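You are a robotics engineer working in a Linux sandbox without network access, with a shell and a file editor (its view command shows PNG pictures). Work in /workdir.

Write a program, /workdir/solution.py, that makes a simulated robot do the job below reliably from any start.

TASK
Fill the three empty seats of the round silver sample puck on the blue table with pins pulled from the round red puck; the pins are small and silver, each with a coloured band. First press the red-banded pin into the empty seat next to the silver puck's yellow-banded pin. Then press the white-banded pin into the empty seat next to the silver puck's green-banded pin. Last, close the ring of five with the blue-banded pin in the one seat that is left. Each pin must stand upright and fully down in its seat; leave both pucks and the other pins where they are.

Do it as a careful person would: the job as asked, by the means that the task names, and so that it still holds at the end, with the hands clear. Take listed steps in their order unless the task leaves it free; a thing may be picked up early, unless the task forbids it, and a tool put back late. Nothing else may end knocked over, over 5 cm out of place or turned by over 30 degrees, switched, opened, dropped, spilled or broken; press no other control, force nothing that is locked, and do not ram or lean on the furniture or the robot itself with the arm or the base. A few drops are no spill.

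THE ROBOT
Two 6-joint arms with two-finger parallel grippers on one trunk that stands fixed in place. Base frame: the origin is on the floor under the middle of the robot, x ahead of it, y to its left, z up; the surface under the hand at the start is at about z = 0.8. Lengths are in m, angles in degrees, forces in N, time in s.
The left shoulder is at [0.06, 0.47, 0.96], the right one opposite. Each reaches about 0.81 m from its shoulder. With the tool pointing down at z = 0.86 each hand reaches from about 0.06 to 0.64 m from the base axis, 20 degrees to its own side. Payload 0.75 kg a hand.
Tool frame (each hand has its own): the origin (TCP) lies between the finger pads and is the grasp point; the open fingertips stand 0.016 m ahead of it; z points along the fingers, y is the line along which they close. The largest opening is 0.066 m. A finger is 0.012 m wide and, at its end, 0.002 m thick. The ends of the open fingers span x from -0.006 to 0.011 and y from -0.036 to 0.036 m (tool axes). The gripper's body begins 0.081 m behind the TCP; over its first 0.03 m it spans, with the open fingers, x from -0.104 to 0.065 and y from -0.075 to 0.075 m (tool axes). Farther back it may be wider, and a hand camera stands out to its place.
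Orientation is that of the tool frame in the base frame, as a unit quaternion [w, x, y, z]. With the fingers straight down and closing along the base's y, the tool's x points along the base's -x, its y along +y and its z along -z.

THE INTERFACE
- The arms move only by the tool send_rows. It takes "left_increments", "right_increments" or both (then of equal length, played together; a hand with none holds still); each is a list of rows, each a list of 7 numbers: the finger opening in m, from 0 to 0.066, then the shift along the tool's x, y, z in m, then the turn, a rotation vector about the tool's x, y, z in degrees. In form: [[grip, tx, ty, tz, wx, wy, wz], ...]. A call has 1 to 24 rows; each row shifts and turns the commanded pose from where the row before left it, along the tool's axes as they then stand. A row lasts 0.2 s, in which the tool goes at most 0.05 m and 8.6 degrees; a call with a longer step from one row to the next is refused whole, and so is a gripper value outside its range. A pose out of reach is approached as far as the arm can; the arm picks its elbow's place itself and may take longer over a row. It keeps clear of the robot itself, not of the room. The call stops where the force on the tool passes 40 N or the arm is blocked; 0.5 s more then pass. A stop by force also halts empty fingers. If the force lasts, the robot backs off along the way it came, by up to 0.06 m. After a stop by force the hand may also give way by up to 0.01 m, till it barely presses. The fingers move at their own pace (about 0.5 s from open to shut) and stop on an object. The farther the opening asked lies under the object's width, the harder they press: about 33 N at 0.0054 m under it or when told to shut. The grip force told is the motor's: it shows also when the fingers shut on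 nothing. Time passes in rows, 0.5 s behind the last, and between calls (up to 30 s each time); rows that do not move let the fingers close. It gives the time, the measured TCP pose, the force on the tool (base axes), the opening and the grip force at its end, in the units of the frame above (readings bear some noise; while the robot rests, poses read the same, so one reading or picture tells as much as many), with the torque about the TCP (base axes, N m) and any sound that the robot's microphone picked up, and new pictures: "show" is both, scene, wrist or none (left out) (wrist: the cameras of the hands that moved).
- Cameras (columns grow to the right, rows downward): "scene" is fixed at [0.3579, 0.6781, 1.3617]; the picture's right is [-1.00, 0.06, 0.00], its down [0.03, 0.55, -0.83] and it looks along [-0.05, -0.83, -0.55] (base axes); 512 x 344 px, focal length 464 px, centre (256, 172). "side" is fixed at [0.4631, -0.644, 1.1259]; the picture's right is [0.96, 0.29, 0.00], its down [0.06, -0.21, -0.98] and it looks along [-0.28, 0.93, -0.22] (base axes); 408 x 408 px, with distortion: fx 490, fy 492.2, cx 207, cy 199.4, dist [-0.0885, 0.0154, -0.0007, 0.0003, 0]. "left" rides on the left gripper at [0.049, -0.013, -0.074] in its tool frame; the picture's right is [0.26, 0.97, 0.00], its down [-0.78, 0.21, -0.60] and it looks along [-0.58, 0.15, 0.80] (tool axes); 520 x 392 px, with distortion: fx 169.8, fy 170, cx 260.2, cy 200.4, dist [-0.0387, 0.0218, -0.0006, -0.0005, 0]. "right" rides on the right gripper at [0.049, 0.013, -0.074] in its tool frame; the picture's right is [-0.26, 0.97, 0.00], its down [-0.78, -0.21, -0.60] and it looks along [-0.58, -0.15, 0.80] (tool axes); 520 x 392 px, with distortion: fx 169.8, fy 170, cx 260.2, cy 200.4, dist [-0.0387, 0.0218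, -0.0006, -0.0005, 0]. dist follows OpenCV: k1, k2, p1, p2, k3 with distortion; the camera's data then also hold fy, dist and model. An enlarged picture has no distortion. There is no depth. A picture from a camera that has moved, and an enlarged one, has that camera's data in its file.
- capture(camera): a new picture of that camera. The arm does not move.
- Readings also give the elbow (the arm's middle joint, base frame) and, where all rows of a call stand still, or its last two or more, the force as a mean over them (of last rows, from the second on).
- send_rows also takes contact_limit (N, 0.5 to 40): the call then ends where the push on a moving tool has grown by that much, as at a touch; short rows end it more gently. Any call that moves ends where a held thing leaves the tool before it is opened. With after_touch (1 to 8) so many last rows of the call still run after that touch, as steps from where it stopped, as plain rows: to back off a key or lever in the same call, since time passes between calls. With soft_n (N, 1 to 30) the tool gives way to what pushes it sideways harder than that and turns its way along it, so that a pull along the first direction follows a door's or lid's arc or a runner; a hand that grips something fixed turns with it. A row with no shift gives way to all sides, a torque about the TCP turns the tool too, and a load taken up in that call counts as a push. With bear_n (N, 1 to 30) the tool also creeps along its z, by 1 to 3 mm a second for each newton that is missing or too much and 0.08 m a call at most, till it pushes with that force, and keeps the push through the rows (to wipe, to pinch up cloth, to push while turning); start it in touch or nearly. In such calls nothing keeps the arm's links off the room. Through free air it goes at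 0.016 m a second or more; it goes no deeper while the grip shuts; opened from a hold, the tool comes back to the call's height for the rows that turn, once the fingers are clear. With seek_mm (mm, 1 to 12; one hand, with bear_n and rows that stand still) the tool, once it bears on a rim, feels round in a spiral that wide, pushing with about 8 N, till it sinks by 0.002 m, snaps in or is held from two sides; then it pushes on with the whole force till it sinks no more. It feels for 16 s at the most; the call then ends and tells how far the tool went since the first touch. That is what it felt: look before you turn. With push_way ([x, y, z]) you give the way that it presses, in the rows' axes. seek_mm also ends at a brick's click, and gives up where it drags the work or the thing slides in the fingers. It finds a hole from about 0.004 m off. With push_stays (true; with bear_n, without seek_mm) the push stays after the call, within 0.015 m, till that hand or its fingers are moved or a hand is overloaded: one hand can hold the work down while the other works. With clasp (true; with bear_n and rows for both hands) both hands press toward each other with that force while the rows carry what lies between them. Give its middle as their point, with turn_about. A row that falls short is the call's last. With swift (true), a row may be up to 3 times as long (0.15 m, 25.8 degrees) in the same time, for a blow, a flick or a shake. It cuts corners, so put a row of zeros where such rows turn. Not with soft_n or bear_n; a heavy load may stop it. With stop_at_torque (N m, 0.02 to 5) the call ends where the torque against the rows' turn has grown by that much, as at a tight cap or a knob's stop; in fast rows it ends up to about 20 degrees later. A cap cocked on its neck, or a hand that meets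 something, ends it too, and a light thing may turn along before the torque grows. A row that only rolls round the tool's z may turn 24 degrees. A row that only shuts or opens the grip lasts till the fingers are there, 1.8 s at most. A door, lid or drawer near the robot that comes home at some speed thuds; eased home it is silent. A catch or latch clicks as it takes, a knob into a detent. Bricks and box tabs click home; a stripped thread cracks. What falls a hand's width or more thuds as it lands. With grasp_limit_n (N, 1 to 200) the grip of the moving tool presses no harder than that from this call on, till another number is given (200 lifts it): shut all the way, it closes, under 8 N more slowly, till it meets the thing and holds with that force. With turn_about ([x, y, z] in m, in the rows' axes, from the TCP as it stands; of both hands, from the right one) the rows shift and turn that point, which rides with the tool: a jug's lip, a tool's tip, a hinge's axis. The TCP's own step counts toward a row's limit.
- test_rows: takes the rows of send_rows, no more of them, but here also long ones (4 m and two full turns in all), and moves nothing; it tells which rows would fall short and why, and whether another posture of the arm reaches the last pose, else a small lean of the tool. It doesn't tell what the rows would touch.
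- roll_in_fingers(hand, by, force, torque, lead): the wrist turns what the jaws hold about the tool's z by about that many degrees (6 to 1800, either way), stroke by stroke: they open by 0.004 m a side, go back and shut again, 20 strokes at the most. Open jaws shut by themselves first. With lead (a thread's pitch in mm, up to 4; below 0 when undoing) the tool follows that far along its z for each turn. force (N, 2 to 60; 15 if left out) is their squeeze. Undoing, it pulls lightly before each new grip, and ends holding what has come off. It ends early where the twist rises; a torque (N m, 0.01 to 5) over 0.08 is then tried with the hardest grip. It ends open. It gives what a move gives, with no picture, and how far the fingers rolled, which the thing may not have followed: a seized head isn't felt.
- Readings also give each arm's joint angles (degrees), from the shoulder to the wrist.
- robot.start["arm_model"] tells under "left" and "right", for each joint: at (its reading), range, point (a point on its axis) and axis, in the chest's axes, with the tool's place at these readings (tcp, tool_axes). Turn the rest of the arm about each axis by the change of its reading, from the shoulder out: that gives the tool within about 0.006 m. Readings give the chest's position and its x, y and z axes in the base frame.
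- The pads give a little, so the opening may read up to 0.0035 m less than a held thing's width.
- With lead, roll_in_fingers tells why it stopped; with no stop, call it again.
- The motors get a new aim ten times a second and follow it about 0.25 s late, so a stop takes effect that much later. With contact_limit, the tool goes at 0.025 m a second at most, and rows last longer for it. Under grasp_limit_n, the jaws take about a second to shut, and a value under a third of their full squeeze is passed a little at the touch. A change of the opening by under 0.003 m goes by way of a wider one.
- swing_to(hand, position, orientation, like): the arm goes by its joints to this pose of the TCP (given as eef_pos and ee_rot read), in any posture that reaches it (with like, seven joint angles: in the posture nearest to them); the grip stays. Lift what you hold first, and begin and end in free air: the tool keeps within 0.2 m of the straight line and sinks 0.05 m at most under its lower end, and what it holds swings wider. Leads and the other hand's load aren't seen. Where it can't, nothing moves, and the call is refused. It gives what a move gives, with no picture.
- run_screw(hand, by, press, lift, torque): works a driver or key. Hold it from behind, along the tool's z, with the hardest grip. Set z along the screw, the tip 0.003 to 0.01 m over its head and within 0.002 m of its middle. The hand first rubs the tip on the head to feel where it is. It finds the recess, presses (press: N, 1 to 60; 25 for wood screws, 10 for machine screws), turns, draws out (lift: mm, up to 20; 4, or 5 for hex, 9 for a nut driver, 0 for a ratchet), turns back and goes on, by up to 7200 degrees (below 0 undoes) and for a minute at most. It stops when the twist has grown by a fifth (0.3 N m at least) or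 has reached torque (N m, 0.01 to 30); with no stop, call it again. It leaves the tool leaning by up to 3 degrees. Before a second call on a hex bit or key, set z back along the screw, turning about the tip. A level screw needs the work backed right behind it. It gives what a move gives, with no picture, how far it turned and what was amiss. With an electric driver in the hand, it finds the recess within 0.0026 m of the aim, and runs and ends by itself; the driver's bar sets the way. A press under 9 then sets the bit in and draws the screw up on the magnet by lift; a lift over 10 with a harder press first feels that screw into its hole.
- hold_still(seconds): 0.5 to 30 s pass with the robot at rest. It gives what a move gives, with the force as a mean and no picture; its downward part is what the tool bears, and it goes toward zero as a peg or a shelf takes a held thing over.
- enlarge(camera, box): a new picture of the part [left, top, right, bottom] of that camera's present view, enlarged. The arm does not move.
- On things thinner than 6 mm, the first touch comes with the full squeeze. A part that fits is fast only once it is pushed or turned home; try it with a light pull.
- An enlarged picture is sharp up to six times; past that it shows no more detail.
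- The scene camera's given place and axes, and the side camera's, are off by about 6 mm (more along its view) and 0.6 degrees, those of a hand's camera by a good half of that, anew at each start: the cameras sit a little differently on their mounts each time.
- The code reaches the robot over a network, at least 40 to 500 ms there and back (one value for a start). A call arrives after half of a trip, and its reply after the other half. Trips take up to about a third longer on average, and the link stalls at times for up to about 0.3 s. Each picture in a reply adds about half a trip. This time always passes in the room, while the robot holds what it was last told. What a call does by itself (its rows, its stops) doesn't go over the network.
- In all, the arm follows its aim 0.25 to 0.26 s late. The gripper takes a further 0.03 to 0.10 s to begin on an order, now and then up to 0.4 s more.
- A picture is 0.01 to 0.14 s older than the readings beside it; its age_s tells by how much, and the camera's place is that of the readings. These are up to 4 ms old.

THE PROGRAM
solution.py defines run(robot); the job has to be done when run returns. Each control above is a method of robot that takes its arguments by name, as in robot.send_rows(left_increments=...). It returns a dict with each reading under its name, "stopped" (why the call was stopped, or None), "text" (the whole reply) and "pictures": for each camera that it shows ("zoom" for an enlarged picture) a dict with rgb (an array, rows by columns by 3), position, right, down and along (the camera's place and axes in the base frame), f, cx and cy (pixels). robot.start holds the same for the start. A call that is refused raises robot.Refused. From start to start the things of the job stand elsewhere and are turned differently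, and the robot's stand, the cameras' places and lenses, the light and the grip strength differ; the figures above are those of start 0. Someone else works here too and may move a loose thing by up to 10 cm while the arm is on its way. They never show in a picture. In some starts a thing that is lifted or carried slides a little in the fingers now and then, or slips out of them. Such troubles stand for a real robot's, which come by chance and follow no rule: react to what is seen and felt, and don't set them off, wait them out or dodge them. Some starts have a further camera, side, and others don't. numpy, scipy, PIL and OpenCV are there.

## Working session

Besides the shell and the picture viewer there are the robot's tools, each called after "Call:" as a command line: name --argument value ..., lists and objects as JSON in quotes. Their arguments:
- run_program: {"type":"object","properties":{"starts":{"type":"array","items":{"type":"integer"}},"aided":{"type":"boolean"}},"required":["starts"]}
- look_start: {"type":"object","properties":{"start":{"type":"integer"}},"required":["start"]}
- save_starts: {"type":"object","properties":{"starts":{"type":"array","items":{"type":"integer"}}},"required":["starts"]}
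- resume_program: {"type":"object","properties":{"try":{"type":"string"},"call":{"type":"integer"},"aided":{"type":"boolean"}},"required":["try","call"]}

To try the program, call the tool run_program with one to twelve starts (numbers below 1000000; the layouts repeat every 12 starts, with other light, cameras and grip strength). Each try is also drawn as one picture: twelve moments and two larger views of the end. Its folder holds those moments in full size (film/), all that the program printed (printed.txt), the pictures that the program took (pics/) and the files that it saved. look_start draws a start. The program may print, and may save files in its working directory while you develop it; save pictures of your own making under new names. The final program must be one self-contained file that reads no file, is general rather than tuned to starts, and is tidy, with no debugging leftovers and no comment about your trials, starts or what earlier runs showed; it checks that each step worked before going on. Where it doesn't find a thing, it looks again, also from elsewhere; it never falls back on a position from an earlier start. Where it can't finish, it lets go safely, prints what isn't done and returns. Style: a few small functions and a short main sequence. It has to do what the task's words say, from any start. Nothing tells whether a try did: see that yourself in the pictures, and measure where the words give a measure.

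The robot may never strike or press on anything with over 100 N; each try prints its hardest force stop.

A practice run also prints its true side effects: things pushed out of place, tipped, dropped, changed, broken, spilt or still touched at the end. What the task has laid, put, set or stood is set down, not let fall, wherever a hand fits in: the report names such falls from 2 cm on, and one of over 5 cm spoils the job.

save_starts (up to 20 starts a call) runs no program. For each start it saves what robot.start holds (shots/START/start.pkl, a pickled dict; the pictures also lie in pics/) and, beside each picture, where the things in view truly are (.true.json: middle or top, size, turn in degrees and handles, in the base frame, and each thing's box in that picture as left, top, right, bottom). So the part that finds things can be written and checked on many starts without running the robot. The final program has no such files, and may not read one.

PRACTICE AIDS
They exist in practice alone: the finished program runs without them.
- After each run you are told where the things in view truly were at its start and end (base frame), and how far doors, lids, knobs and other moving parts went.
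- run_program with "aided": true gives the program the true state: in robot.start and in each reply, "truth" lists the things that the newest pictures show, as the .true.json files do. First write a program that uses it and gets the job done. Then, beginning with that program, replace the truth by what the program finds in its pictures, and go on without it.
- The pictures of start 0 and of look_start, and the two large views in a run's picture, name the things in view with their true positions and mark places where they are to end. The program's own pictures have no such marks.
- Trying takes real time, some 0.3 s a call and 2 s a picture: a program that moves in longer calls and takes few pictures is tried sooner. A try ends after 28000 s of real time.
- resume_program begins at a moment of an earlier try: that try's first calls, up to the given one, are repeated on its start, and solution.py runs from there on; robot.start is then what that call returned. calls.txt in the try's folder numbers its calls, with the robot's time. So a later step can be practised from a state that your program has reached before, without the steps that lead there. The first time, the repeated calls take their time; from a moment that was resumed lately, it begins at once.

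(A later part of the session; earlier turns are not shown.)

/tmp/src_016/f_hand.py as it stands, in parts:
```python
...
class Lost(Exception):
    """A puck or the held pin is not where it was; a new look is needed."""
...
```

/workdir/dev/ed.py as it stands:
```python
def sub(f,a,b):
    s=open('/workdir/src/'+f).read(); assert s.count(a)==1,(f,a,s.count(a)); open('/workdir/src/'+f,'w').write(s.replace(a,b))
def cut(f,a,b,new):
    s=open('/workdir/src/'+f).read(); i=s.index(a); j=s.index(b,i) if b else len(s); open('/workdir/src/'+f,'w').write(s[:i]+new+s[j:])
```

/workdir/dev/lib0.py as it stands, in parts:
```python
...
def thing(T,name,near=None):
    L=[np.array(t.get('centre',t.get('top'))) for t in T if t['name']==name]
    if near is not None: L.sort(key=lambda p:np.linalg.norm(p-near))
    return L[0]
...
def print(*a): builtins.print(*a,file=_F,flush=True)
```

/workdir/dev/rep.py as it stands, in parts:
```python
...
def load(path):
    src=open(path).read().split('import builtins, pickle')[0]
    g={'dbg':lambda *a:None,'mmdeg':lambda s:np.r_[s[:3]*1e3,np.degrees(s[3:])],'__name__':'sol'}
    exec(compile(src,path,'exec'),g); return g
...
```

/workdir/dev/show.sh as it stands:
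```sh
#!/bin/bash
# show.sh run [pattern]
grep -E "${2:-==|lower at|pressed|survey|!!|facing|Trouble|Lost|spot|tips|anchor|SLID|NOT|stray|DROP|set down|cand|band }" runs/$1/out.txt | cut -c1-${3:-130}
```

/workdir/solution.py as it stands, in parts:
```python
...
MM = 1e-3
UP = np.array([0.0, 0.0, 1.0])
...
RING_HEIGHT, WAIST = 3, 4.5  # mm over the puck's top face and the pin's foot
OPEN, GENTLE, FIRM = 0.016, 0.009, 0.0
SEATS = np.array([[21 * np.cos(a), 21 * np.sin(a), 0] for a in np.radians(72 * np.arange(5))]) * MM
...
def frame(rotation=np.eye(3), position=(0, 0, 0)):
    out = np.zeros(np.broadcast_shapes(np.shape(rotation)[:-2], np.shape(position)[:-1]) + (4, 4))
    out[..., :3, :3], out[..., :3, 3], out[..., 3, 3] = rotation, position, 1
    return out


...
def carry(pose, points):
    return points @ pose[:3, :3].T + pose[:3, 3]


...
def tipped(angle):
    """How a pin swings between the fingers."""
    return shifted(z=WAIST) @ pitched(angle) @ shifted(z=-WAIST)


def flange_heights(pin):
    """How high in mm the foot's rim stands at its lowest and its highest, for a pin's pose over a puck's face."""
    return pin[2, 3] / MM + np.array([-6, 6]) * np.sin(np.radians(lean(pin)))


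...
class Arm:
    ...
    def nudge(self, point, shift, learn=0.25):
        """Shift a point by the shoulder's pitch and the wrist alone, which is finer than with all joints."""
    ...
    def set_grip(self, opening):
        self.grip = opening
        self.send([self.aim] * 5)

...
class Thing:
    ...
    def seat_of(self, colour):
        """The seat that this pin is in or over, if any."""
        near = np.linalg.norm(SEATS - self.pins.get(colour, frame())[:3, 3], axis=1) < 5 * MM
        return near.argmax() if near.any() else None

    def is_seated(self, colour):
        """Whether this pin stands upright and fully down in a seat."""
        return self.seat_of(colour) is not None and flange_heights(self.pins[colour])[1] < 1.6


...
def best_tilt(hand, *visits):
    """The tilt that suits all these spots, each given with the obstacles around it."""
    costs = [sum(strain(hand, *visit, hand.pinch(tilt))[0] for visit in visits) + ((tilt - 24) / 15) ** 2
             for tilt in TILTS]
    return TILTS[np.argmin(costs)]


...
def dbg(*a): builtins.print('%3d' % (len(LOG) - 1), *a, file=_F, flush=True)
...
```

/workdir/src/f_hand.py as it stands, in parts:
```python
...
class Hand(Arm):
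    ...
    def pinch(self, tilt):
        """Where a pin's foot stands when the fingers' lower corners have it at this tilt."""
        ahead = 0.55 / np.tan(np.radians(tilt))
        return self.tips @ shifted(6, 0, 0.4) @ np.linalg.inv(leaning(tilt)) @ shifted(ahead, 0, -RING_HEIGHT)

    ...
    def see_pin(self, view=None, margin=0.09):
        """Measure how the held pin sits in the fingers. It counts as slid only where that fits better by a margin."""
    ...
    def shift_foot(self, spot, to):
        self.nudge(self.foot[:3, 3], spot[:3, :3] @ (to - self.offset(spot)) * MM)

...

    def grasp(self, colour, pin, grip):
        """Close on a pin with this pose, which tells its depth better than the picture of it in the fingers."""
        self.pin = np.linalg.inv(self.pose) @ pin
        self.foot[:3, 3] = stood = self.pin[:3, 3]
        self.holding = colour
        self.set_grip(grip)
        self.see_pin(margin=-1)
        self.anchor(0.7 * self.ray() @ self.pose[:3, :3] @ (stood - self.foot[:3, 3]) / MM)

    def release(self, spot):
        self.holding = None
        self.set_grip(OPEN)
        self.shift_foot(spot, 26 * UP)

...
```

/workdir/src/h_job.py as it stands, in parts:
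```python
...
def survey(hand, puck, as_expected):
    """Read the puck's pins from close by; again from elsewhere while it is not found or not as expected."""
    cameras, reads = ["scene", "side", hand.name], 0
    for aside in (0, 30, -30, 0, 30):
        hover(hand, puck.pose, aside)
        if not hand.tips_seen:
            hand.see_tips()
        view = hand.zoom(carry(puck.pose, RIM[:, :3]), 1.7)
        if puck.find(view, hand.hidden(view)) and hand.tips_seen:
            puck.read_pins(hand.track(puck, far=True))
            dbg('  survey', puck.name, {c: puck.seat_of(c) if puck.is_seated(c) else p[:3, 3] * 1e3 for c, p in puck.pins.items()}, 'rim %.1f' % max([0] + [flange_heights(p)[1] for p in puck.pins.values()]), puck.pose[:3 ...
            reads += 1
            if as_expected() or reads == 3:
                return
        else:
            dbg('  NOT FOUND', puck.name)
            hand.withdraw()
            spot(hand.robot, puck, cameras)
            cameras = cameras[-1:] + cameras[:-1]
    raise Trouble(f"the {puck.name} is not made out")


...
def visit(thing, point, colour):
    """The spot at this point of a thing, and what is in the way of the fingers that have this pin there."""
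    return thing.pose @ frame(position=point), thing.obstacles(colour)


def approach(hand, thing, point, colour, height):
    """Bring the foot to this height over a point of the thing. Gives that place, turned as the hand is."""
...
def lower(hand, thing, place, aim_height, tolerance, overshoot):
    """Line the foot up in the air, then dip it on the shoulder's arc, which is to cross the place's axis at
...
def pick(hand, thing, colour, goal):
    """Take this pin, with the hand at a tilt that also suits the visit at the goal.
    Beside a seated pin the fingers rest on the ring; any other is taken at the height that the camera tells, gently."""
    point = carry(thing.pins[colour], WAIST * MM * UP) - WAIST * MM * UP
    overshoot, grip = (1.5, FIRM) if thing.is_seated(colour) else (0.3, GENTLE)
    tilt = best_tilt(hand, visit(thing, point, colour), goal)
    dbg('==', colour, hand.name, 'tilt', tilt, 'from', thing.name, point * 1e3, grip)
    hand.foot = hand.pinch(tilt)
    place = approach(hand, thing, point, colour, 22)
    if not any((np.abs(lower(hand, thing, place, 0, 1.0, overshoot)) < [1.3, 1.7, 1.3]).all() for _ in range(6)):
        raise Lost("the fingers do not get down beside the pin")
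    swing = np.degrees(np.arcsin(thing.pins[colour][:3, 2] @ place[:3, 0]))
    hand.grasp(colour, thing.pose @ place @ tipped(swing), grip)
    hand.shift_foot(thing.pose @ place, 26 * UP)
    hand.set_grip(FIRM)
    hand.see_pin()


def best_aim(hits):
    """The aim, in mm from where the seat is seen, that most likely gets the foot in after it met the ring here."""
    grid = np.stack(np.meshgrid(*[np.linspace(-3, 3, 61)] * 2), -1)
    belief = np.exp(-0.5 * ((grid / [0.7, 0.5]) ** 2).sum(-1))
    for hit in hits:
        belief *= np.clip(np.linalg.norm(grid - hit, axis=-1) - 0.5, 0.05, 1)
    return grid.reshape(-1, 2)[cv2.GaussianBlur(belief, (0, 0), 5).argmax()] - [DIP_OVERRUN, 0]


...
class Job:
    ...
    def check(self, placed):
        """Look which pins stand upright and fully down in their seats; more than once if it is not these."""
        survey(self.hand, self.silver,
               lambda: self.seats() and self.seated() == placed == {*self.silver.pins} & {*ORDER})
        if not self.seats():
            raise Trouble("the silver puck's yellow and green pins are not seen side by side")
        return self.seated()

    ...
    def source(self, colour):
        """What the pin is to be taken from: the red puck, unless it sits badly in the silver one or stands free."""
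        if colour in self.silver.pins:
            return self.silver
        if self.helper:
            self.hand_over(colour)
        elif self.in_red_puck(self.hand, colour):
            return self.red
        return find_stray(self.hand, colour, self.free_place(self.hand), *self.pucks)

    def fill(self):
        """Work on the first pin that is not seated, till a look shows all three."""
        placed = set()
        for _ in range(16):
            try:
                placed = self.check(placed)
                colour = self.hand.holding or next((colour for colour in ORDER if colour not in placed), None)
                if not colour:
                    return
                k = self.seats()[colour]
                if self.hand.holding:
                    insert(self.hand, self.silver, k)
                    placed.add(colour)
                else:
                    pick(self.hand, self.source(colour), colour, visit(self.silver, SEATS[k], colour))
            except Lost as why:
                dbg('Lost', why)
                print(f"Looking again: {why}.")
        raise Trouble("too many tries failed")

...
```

```bash
cd /workdir; python3 dev/judge.py 032; for s in 12 14 16 18 20 22; do echo "--- $s"; dev/show.sh 032_start$s "==|pressed|survey|!!|Trouble|Lost|NOT|stray|DROP" 200; done
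```

```text
032_start12 OK   drift 2mm/2 1mm/2 calls 155 picks 3 press 1 stray 0 anch 3 slid 0 unexp 6 notfound 0 stops 0 | minq pin 0.37 puck 0.55 Lost the pin is not in the fingers Lost the pin is not in the fingers
032_start14 FAIL[np.False_, np.False_, np.False_] drift 1mm/4 0mm/0 calls 90 picks 1 press 0 stray 0 anch 1 slid 0 unexp 3 notfound 0 stops 0 | minq pin 0.00 puck 0.53 Lost the pin is not in the fingers Trouble the red-banded pin is not found standing
032_start16 OK   drift 1mm/6 1mm/1 calls 214 picks 4 press 2 stray 1 anch 4 slid 1 unexp 6 notfound 0 stops 0 | minq pin -0.00 puck 0.56 Lost the pin is not in the fingers Lost the pin is not in the fingers
032_start18 FAIL[np.False_, np.False_, np.False_] drift 0mm/0 0mm/0 calls 101 picks 1 press 0 stray 0 anch 1 slid 0 unexp 3 notfound 0 stops 0 | minq pin 0.00 puck 0.58 Lost the pin is not in the fingers Trouble the red-banded pin is not found standing
032_start20 FAIL[np.False_, np.False_, np.False_] drift 1mm/2 0mm/0 calls 124 picks 2 press 0 stray 0 anch 2 slid 0 unexp 6 notfound 0 stops 2 | minq pin 0.00 puck 0.49 Lost the pin is not in the fingers Lost the pin is not in the fingers Trouble the red-banded pin is not found standing
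032_start22 FAIL[np.False_, np.False_, np.False_] drift 1mm/2 0mm/0 calls 102 picks 1 press 0 stray 0 anch 1 slid 0 unexp 3 notfound 0 stops 0 | minq pin 0.00 puck 0.59 Lost the pin is not in the fingers Trouble the red-banded pin is not found standing
--- 12
 10   survey silver puck {'green': np.int64(4), 'yellow': np.int64(0)} rim 0.1 [443.64 195.58 820.78] lean 2.0 ok
 13   survey red puck {'white': np.int64(3), 'green': np.int64(1), 'blue': np.int64(0), 'yellow': np.int64(2), 'red': np.int64(4)} rim 0.1 [371.34 -49.   821.79] lean 2.6 ok
 13 == red left tilt 21 from red puck [  6.35 -19.79   0.09] 0.0
 35   survey silver puck {'green': np.int64(4), 'yellow': np.int64(0)} rim 0.1 [444.1  196.34 820.79] lean 2.2 ok
 38 DROP call 7 row 1 of 6
 40 DROPPED [('red s', [0.456, 0.213, 0.831], 0), ('white', [0.351, -0.056, 0.831], 0), ('blue ', [0.391, -0.054, 0.831], 0)]
 41 Lost the pin is not in the fingers
 45   survey silver puck {'green': np.int64(4), 'red': np.int64(1), 'yellow': np.int64(0)} rim 0.2 [443.89 195.69 820.91] lean 2.3 UNEXPECTED
 48   survey silver puck {'red': np.int64(1), 'yellow': np.int64(0), 'green': np.int64(4)} rim 0.2 [443.46 195.79 820.29] lean 2.2 UNEXPECTED
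 51   survey silver puck {'red': np.int64(1), 'green': np.int64(4), 'yellow': np.int64(0)} rim 0.1 [444.78 195.33 821.92] lean 2.4 UNEXPECTED
 54   survey red puck {'yellow': np.int64(2), 'green': np.int64(1), 'white': np.int64(3), 'blue': np.int64(0)} rim 0.1 [371.66 -47.18 820.87] lean 2.4 ok
 54 == white left tilt 21 from red puck [-16.84 -12.43   0.04] 0.0
 86   survey silver puck {'green': np.int64(4), 'yellow': np.int64(0), 'red': np.int64(1)} rim 0.2 [444.64 195.99 821.4 ] lean 2.2 ok
100   pressed [ 0.4  -0.08 -0.05] rim -0.48 -0.32
106   survey silver puck {'white': np.int64(3), 'green': np.int64(4), 'red': np.int64(1), 'yellow': np.int64(0)} rim 0.1 [444.04 195.84 820.97] lean 2.3 ok
109   survey red puck {'green': np.int64(1), 'blue': np.int64(0), 'yellow': np.int64(2)} rim 0.1 [372.23 -48.54 821.52] lean 2.4 ok
109 == blue left tilt 21 from red puck [20.86  0.04  0.09] 0.0
133   survey silver puck {'green': np.int64(4), 'white': np.int64(3), 'red': np.int64(1), 'yellow': np.int64(0)} rim 0.1 [444.17 196.32 820.98] lean 2.4 ok
139 DROP call 8 row 5 of 10
141 DROPPED [('red s', [0.457, 0.211, 0.831], 1), ('white', [0.424, 0.189, 0.831], 0), ('blue ', [0.432, 0.213, 0.831], 0)]
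142 Lost the pin is not in the fingers
146   survey silver puck {'white': np.int64(3), 'green': np.int64(4), 'red': np.int64(1), 'yellow': np.int64(0), 'blue': np.int64(2)} rim 0.1 [443.02 194.57 820.73] lean 2.3 UNEXPECTED
149   survey silver puck {'white': np.int64(3), 'red': np.int64(1), 'blue': np.int64(2), 'green': np.int64(4), 'yellow': np.int64(0)} rim 0.2 [443.14 194.96 820.36] lean 2.2 UNEXPECTED
152   survey silver puck {'white': np.int64(3), 'green': np.int64(4), 'yellow': np.int64(0), 'red': np.int64(1), 'blue': np.int64(2)} rim 0.1 [444.42 194.06 821.79] lean 2.4 UNEXPECTED
--- 14
 10   survey silver puck {'green': np.int64(3), 'yellow': np.int64(4)} rim 0.1 [379.36 147.11 818.02] lean 2.4 ok
 13   survey red puck {'blue': np.int64(0), 'green': np.int64(1), 'white': np.int64(3), 'red': np.int64(4), 'yellow': np.int64(2)} rim 0.2 [ 385.95 -133.2   813.71] lean 3.2 ok
 13 == red left tilt 45 from red puck [  6.48 -19.96   0.01] 0.0
 30 DROP call 6 row 0 of 1
 32 DROPPED [('red s', [0.384, 0.133, 0.827], 99), ('white', [0.366, -0.147, 0.831], 0), ('blue ', [0.406, -0.15, 0.831], 0)]
 33 Lost the pin is not in the fingers
 36   survey silver puck {'green': np.int64(3), 'yellow': np.int64(4)} rim 0.1 [379.2  147.99 818.32] lean 2.4 ok
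 39   survey red puck {'yellow': np.int64(2), 'green': np.int64(1), 'blue': np.int64(0), 'white': np.int64(3)} rim 0.2 [ 387.66 -131.71  812.65] lean 3.3 UNEXPECTED
 42   survey red puck {'yellow': np.int64(2), 'blue': np.int64(0), 'white': np.int64(3), 'green': np.int64(1)} rim 0.1 [ 386.77 -130.81  812.39] lean 3.3 UNEXPECTED
 45   survey red puck {'green': np.int64(1), 'yellow': np.int64(2), 'white': np.int64(3), 'blue': np.int64(0)} rim 0.1 [ 388.42 -132.61  812.9 ] lean 3.3 UNEXPECTED
 87 Trouble the red-banded pin is not found standing
--- 16
 10   survey silver puck {'yellow': np.int64(1), 'green': np.int64(0)} rim 0.0 [426.83 163.34 817.47] lean 2.7 ok
 13   survey red puck {'white': np.int64(3), 'yellow': np.int64(2), 'blue': np.int64(0), 'green': np.int64(1), 'red': np.int64(4)} rim 0.1 [440.81  60.49 818.06] lean 2.8 ok
 13 == red left tilt 21 from red puck [  6.52 -19.92   0.03] 0.0
 35   survey silver puck {'yellow': np.int64(1), 'green': np.int64(0)} rim 0.1 [427.8  164.15 817.52] lean 2.8 ok
 41 DROP call 8 row 1 of 9
 43 DROPPED [('red s', [0.4, 0.173, 0.831], 1), ('white', [0.413, 0.059, 0.831], 0), ('blue ', [0.453, 0.063, 0.831], 0)]
 44 Lost the pin is not in the fingers
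 48   survey silver puck {'yellow': np.int64(1), 'red': np.int64(2), 'green': np.int64(0)} rim 0.1 [427.93 163.32 818.28] lean 2.7 UNEXPECTED
 51   survey silver puck {'green': np.int64(0), 'yellow': np.int64(1), 'red': np.int64(2)} rim 0.1 [427.04 164.86 816.74] lean 2.5 UNEXPECTED
 54   survey silver puck {'yellow': np.int64(1), 'red': np.int64(2), 'green': np.int64(0)} rim 0.1 [428.1  162.15 819.26] lean 2.7 UNEXPECTED
 57   survey red puck {'white': np.int64(3), 'green': np.int64(1), 'yellow': np.int64(2), 'blue': np.int64(0)} rim 0.1 [437.58  61.7  817.27] lean 3.0 ok
 57 == white left tilt 21 from red puck [-16.76 -12.44   0.03] 0.0
 77   survey silver puck {'yellow': np.int64(1), 'red': np.int64(2), 'green': np.int64(0)} rim 0.1 [428.87 164.06 818.29] lean 3.0 ok
101   pressed [ 0.22 -0.18  0.11] rim -0.49 0.01
107   survey silver puck {'green': np.int64(0), 'red': np.int64(2), 'yellow': np.int64(1), 'white': np.int64(4)} rim 0.1 [428.16 163.26 818.38] lean 2.7 ok
110   survey red puck {'yellow': np.int64(2), 'blue': np.int64(0), 'green': np.int64(1)} rim 0.1 [439.45  60.27 818.12] lean 3.0 ok
110 == blue left tilt 21 from red puck [21.04  0.01  0.02] 0.0
130   survey silver puck {'yellow': np.int64(1), 'green': np.int64(0), 'red': np.int64(2), 'white': np.int64(4)} rim 0.1 [427.25 164.12 817.34] lean 2.8 ok
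133 DROP call 7 row 2 of 6
135 DROPPED [('red s', [0.4, 0.173, 0.831], 1), ('white', [0.436, 0.153, 0.831], 0), ('blue ', [0.411, 0.109, 0.809], 4)]
136 Lost the pin is not in the fingers
140   survey silver puck {'yellow': np.int64(1), 'red': np.int64(2), 'green': np.int64(0), 'white': np.int64(4)} rim 0.1 [428.18 163.09 818.77] lean 2.8 ok
143   survey red puck {'yellow': np.int64(2), 'green': np.int64(1)} rim 0.1 [439.35  60.26 817.56] lean 3.0 UNEXPECTED
146   survey red puck {'green': np.int64(1), 'yellow': np.int64(2)} rim 0.1 [439.13  61.74 815.93] lean 2.8 UNEXPECTED
149   survey red puck {'yellow': np.int64(2), 'green': np.int64(1)} rim 0.1 [440.22  58.69 819.65] lean 3.0 UNEXPECTED
159   stray blue [417.45 104.22 798.11]
161 == blue left tilt 21 from blue-banded pin [0. 0. 0.] 0.009
191   survey silver puck {'yellow': np.int64(1), 'white': np.int64(4), 'green': np.int64(0), 'red': np.int64(2)} rim 0.1 [428.54 163.79 818.23] lean 2.8 ok
205   pressed [-0.01  0.87  0.32] rim -0.21 0.16
211   survey silver puck {'blue': np.int64(3), 'red': np.int64(2), 'yellow': np.int64(1), 'green': np.int64(0), 'white': np.int64(4)} rim 0.2 [427.24 162.69 817.93] lean 2.7 ok
--- 18
 10   survey silver puck {'green': np.int64(1), 'yellow': np.int64(2)} rim 0.1 [432.77  -7.95 817.03] lean 0.9 ok
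 13   survey red puck {'yellow': np.int64(2), 'white': np.int64(3), 'blue': np.int64(0), 'green': np.int64(1), 'red': np.int64(4)} rim 0.1 [ 387.91 -181.44  817.61] lean 0.9 ok
 13 == red right tilt 18 from red puck [  6.54 -19.91   0.04] 0.0
 37   survey silver puck {'yellow': np.int64(2), 'green': np.int64(1)} rim 0.1 [432.63  -8.4  816.27] lean 1.2 ok
 40 DROP call 7 row 2 of 6
 42 DROPPED [('red s', [0.431, -0.096, 0.805], 99), ('white', [0.365, -0.193, 0.831], 0), ('blue ', [0.405, -0.193, 0.831], 0)]
 43 Lost the pin is not in the fingers
 47   survey silver puck {'yellow': np.int64(2), 'green': np.int64(1)} rim 0.1 [432.59  -8.08 817.27] lean 1.0 ok
 50   survey red puck {'yellow': np.int64(2), 'blue': np.int64(0), 'white': np.int64(3), 'green': np.int64(1)} rim 0.1 [ 388.47 -181.5   817.85] lean 1.0 UNEXPECTED
 53   survey red puck {'white': np.int64(3), 'yellow': np.int64(2), 'blue': np.int64(0), 'green': np.int64(1)} rim 0.1 [ 387.14 -181.89  817.57] lean 0.7 UNEXPECTED
 56   survey red puck {'yellow': np.int64(2), 'green': np.int64(1), 'white': np.int64(3), 'blue': np.int64(0)} rim 0.1 [ 387.89 -182.19  817.59] lean 0.9 UNEXPECTED
 98 Trouble the red-banded pin is not found standing
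--- 20
 10   survey silver puck {'green': np.int64(1), 'yellow': np.int64(2)} rim 0.1 [522.98  52.26 812.65] lean 2.9 ok
 13   survey red puck {'white': np.int64(3), 'yellow': np.int64(2), 'blue': np.int64(0), 'red': np.int64(4), 'green': np.int64(1)} rim 0.1 [ 488.68 -148.55  814.87] lean 2.5 ok
 13 == red right tilt 36 from red puck [  6.35 -20.01   0.06] 0.0
 33   survey silver puck {'green': np.int64(1), 'yellow': np.int64(2)} rim 0.2 [523.13  51.26 812.17] lean 3.1 ok
 36 DROP call 7 row 2 of 6
 38 DROPPED [('red s', [0.491, 0.058, 0.833], 18), ('white', [0.464, -0.152, 0.831], 0), ('blue ', [0.504, -0.151, 0.831], 0)]
 39 Lost the pin is not in the fingers
 43   survey silver puck {'green': np.int64(1), 'yellow': np.int64(2), 'red': array([-25.49,  -2.35,   1.81])} rim 3.6 [523.22  51.51 812.18] lean 3.0 UNEXPECTED
 46   survey silver puck {'green': np.int64(1), 'yellow': np.int64(2), 'red': array([-25.37,  -2.41,   1.83])} rim 3.6 [524.25  52.22 812.63] lean 3.1 UNEXPECTED
 49   survey silver puck {'green': np.int64(1), 'yellow': np.int64(2), 'red': array([-25.48,  -2.3 ,   1.82])} rim 3.6 [521.95  50.14 810.79] lean 3.1 UNEXPECTED
 49 == red right tilt 36 from silver puck [-26.44  -1.36   1.61] 0.009
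 65    !! send_rows stopped in row 2 (right hand): the held thing left the tool; the commanded pose is now the measured one ['time: 174.6', "right joints allow a turn about the tool's z of: [170.0, -1
 66    !! send_rows None ['time: 176.4', "right joints allow a turn about the tool's z of: [170.0, -170.0]", 'heard: thud']
 66 Lost the pin is not in the fingers
 70   survey silver puck {'green': np.int64(1), 'yellow': np.int64(2)} rim 0.1 [524.03  51.84 813.31] lean 3.0 ok
 73   survey red puck {'yellow': np.int64(2), 'white': np.int64(3), 'blue': np.int64(0), 'green': np.int64(1)} rim 0.2 [ 488.84 -149.39  815.58] lean 2.4 UNEXPECTED
 76   survey red puck {'yellow': np.int64(2), 'white': np.int64(3), 'blue': np.int64(0), 'green': np.int64(1)} rim 0.2 [ 489.07 -149.74  815.54] lean 2.6 UNEXPECTED
 79   survey red puck {'white': np.int64(3), 'yellow': np.int64(2), 'blue': np.int64(0), 'green': np.int64(1)} rim 0.2 [ 486.12 -151.78  813.63] lean 2.3 UNEXPECTED
121 Trouble the red-banded pin is not found standing
--- 22
 10   survey silver puck {'yellow': np.int64(3), 'green': np.int64(2)} rim 0.1 [398.33  74.98 816.39] lean 1.7 ok
 13   survey red puck {'yellow': np.int64(2), 'white': np.int64(3), 'blue': np.int64(0), 'red': np.int64(4), 'green': np.int64(1)} rim 0.1 [ 457.19 -102.65  816.87] lean 1.5 ok
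 13 == red right tilt 24 from red puck [  6.4  -19.94   0.06] 0.0
 35   survey silver puck {'yellow': np.int64(3), 'green': np.int64(2)} rim 0.1 [397.84  73.86 814.78] lean 1.8 ok
 41 DROP call 8 row 3 of 9
 43 DROPPED [('red s', [0.394, 0.074, 0.827], 118), ('white', [0.436, -0.108, 0.831], 0), ('blue ', [0.476, -0.106, 0.831], 0)]
 44 Lost the pin is not in the fingers
 48   survey silver puck {'yellow': np.int64(3), 'green': np.int64(2)} rim 0.1 [397.83  73.78 814.46] lean 1.9 ok
 51   survey red puck {'white': np.int64(3), 'yellow': np.int64(2), 'blue': np.int64(0), 'green': np.int64(1)} rim 0.1 [ 456.55 -103.1   817.33] lean 1.3 UNEXPECTED
 54   survey red puck {'white': np.int64(3), 'blue': np.int64(0), 'yellow': np.int64(2), 'green': np.int64(1)} rim 0.1 [ 457.45 -102.89  817.71] lean 1.5 UNEXPECTED
 57   survey red puck {'yellow': np.int64(2), 'blue': np.int64(0), 'green': np.int64(1), 'white': np.int64(3)} rim 0.1 [ 454.92 -103.9   815.9 ] lean 1.4 UNEXPECTED
 99 Trouble the red-banded pin is not found standing
```

```bash
cd /workdir; awk '$1>=49 && $1<=66' runs/032_start20/out.txt | grep -v "dq\|  fit" | cut -c1-220; cat dev/lp.py; python3 - <<'E'
import pickle
L=pickle.load(open('/workdir/runs/032_start20/log.pkl','rb'))
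for i in range(54,67):
    n,kw,r=L[i]; print(i,n,r.get('right_finger_gap'),r.get('right_grasp_force'),[(t['centre'],t['tilt']) for t in r.get('truth') or [] if t['name']=='red sample pin'])
E
python3 dev/lp.py 032_start20 3 1 49 55 57 59 61 63
```

```text
 49     pin [ 6.37 19.73  0.11] lean 0 q 0.60 [37.54 94.06 52.69]
 49     pin [-16.98  12.25  -0.02] lean 0 q 0.57 [144.63 117.66  40.47]
 49     pin [-25.48  -2.3    1.82] lean 17 q 0.57 [192.77  57.81  51.89]
 49   survey silver puck {'green': np.int64(1), 'yellow': np.int64(2), 'red': array([-25.48,  -2.3 ,   1.82])} rim 3.6 [521.95  50.14 810.79] lean 3.1 UNEXPECTED
 49 == red right tilt 36 from silver puck [-26.44  -1.36   1.61] 0.009
 49   facing cost 0.0 clr 8.2 el 54 w 39 sw 0
 51   coarse [-2.56 -2.25 34.26 -0.09  0.1  -0.22]
 53   coarse [-1.14  0.18 22.29  0.09  0.23  0.01]
 53   lower at [-1.14  0.18 22.29] miss 4.68 
 55   lower at [ 1.77 -1.77  8.6 ] miss 1.45 
 57   lower at [ 0.42 -0.    3.35] miss 0.23 
 59   lower at [ 0.49 -0.23  1.59] miss 0.26 dipped
 61   lower at [ 0.87 -0.96  1.3 ] miss 1.11 dipped
 63     pin q 0.31 0.31  [ -1.11  -1.09  -0.37 -11.44   2.48] corner at [ 1.07 -0.79  4.67] lean 11.8 gap 0.0092
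 63     anchor 0.40
 65    !! send_rows stopped in row 2 (right hand): the held thing left the tool; the commanded pose is now the measured one ['time: 174.6', "right joints allow a turn about the tool's z of: [170.0, -170.0]", 'stopped in 
 66    !! send_rows None ['time: 176.4', "right joints allow a turn about the tool's z of: [170.0, -170.0]", 'heard: thud']
 66 Lost the pin is not in the fingers
 66   facing cost 0.1 clr 9.0 el 53 w 45 sw 0
import pickle,sys
sys.path.insert(0,'/workdir/dev'); from mont import mont
import cv2,numpy as np
L=pickle.load(open(f'/workdir/runs/{sys.argv[1]}/log.pkl','rb')); ims=[]
for i in map(int,sys.argv[4:]):
    while not L[i][2].get("pictures"): i-=1
    im=np.ascontiguousarray(list(L[i][2]['pictures'].values())[0]['rgb']).copy(); cv2.putText(im,str(i),(5,22),0,0.7,(255,255,0),2); ims.append(im)
mont(ims,'/tmp/m.png',int(sys.argv[2]),float(sys.argv[3]))
54 send_rows 0.0159 0.1 [([0.491, 0.058, 0.833], 18)]
55 enlarge None None [([0.491, 0.058, 0.833], 18)]
56 send_rows 0.0159 0.0 [([0.491, 0.058, 0.833], 18)]
57 enlarge None None [([0.491, 0.058, 0.833], 18)]
58 send_rows 0.0159 0.1 [([0.491, 0.058, 0.833], 18)]
59 enlarge None None [([0.491, 0.058, 0.833], 18)]
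60 send_rows 0.0159 0.2 [([0.491, 0.058, 0.833], 18)]
61 enlarge None None [([0.491, 0.058, 0.833], 18)]
62 send_rows 0.0092 4.2 [([0.491, 0.058, 0.833], 18)]
63 enlarge None None [([0.491, 0.058, 0.833], 18)]
64 send_rows 0.0092 4.3 [([0.491, 0.061, 0.858], 18)]
65 send_rows 0.0 0.2 [([0.328, 0.11, 0.298], 95)]
66 send_rows 0.0156 0.1 [([0.327, 0.478, 0.005], 99)]
```

View /tmp/m.png

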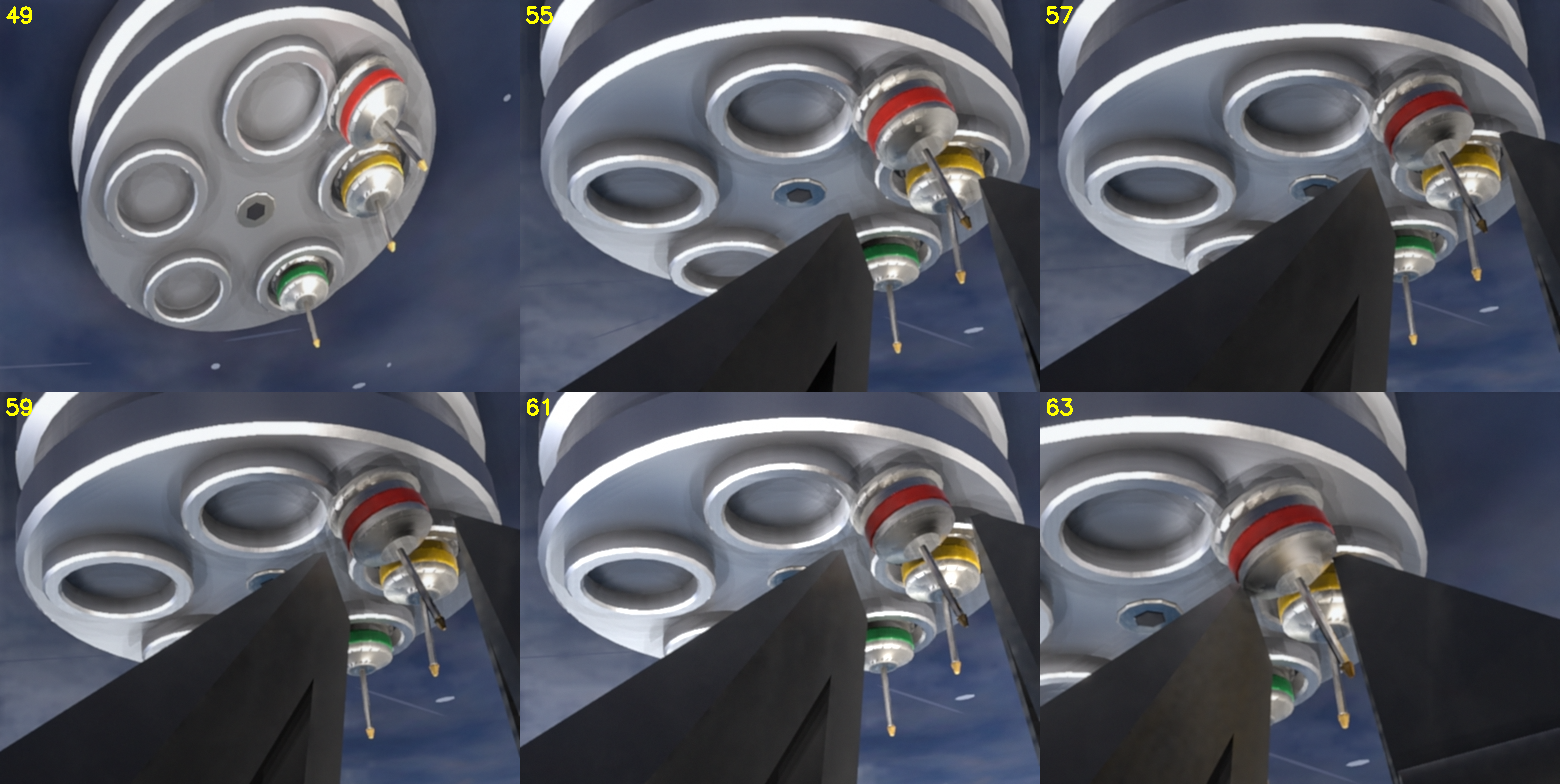

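```bash
cd /workdir; cat > /tmp/e6.py <<'E'
import sys; sys.path.insert(0,'/workdir/dev')
from ed import *
cut('f_hand.py','    def grasp','        self.see_pin(margin=-1)','''    def grasp(self, colour, pin, loose):
        """Close on a pin with this pose, which tells its depth better than the picture of it in the fingers.
        A loose pin is lifted clear before it is squeezed."""
        self.pin = np.linalg.inv(self.pose) @ pin
        self.foot[:3, 3] = stood = self.pin[:3, 3]
        self.holding = colour
        if loose:
            self.set_grip(GENTLE)
            self.nudge(stood, 8 * MM * UP)
        self.set_grip(FIRM)
''')
cut('h_job.py','''    """Take this pin, with''','''def best_aim''','''    """Take this pin, with the hand at a tilt that also suits the visit at the goal.
    Beside a seated pin the fingers come to rest on the ring; beside a loose one they stop by sight."""
    pin, loose = thing.pins[colour], not thing.is_seated(colour)
    waist = carry(pin, WAIST * MM * UP)
    point = np.r_[waist[:2], flange_heights(pin)[0] * MM]
    tilt = best_tilt(hand, visit(thing, point, colour), goal)
    dbg('==', colour, hand.name, 'tilt', tilt, 'from', thing.name, point * 1e3, 'loose' if loose else '')
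    hand.foot = hand.pinch(tilt)
    place = approach(hand, thing, point, colour, 22)
    misses = (lower(hand, thing, place, 0, 1.0, 0.3 if loose else 1.5) for _ in range(6))
    if not any((np.abs(miss) < [1.3, 1.7, 1.3]).all() for miss in misses):
        raise Lost("the fingers do not get down beside the pin")
    swing = tipped(np.degrees(np.arcsin(pin[:3, 2] @ place[:3, 0])))
    if loose: dbg('  LEAN', np.degrees(np.arcsin(pin[:3, 2] @ place[:3, :2])))
    hand.grasp(colour, thing.pose @ frame(place[:3, :3], waist - WAIST * MM * UP) @ swing, loose)
    hand.shift_foot(thing.pose @ place, 26 * UP)
    hand.see_pin()


''')
sub('h_job.py','placed = self.check(placed)','placed &= self.check(placed)')
sub('h_job.py','"""Work on the first pin that is not seated, till a look shows all three."""','"""Work on the first pin that is not both pressed in and seen seated, till all three are."""')
sub('h_job.py','puck.seat_of(c) if puck','int(puck.seat_of(c)) if puck')
sub('h_job.py','unless it sits badly in the silver one or stands free','unless it has slipped onto the silver one or the table')
E
python3 /tmp/e6.py; cat > dev/lean.py <<'E'


# ---- dev only: the first time, leave each pin off its seat
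import hashlib
_insert = insert; _st = {}
def insert(hand, puck, k):
    if hand.holding in _st: return _insert(hand, puck, k)
    rng = _st.setdefault('rng', np.random.default_rng(int(hashlib.md5(str(hand.robot.start['right_eef_pos']).encode()).hexdigest()[:6], 16)))
    _st[hand.holding] = colour = hand.holding
    for _ in range(99):
        a = rng.uniform(0, 6.283); point = SEATS[k] + rng.choice([2.2, 2.8, 3.2, 5.5, 11, 12.5]) * MM * np.array([np.cos(a), np.sin(a), 0])
        if np.linalg.norm(point) < 25 * MM and all(np.linalg.norm(point - p[:3, 3]) > 15 * MM for p in puck.pins.values()): break
    point[2] = 3.5 * MM
    place = approach(hand, puck, point, colour, 22)
    lower(hand, puck, place, 0, 0.7, 0)
    hand.release(puck.pose @ place)
    r = hand.robot.capture(camera=hand.name)
    dbg('DROPPED', (point - SEATS[k]) * 1e3, [(t['centre'], t['tilt']) for t in r['truth'] if t['name'] == colour + ' sample pin'])
E
python3 dev/build.py dev; cat dev/lean.py >> solution.py
```

```text
1161 lines
```

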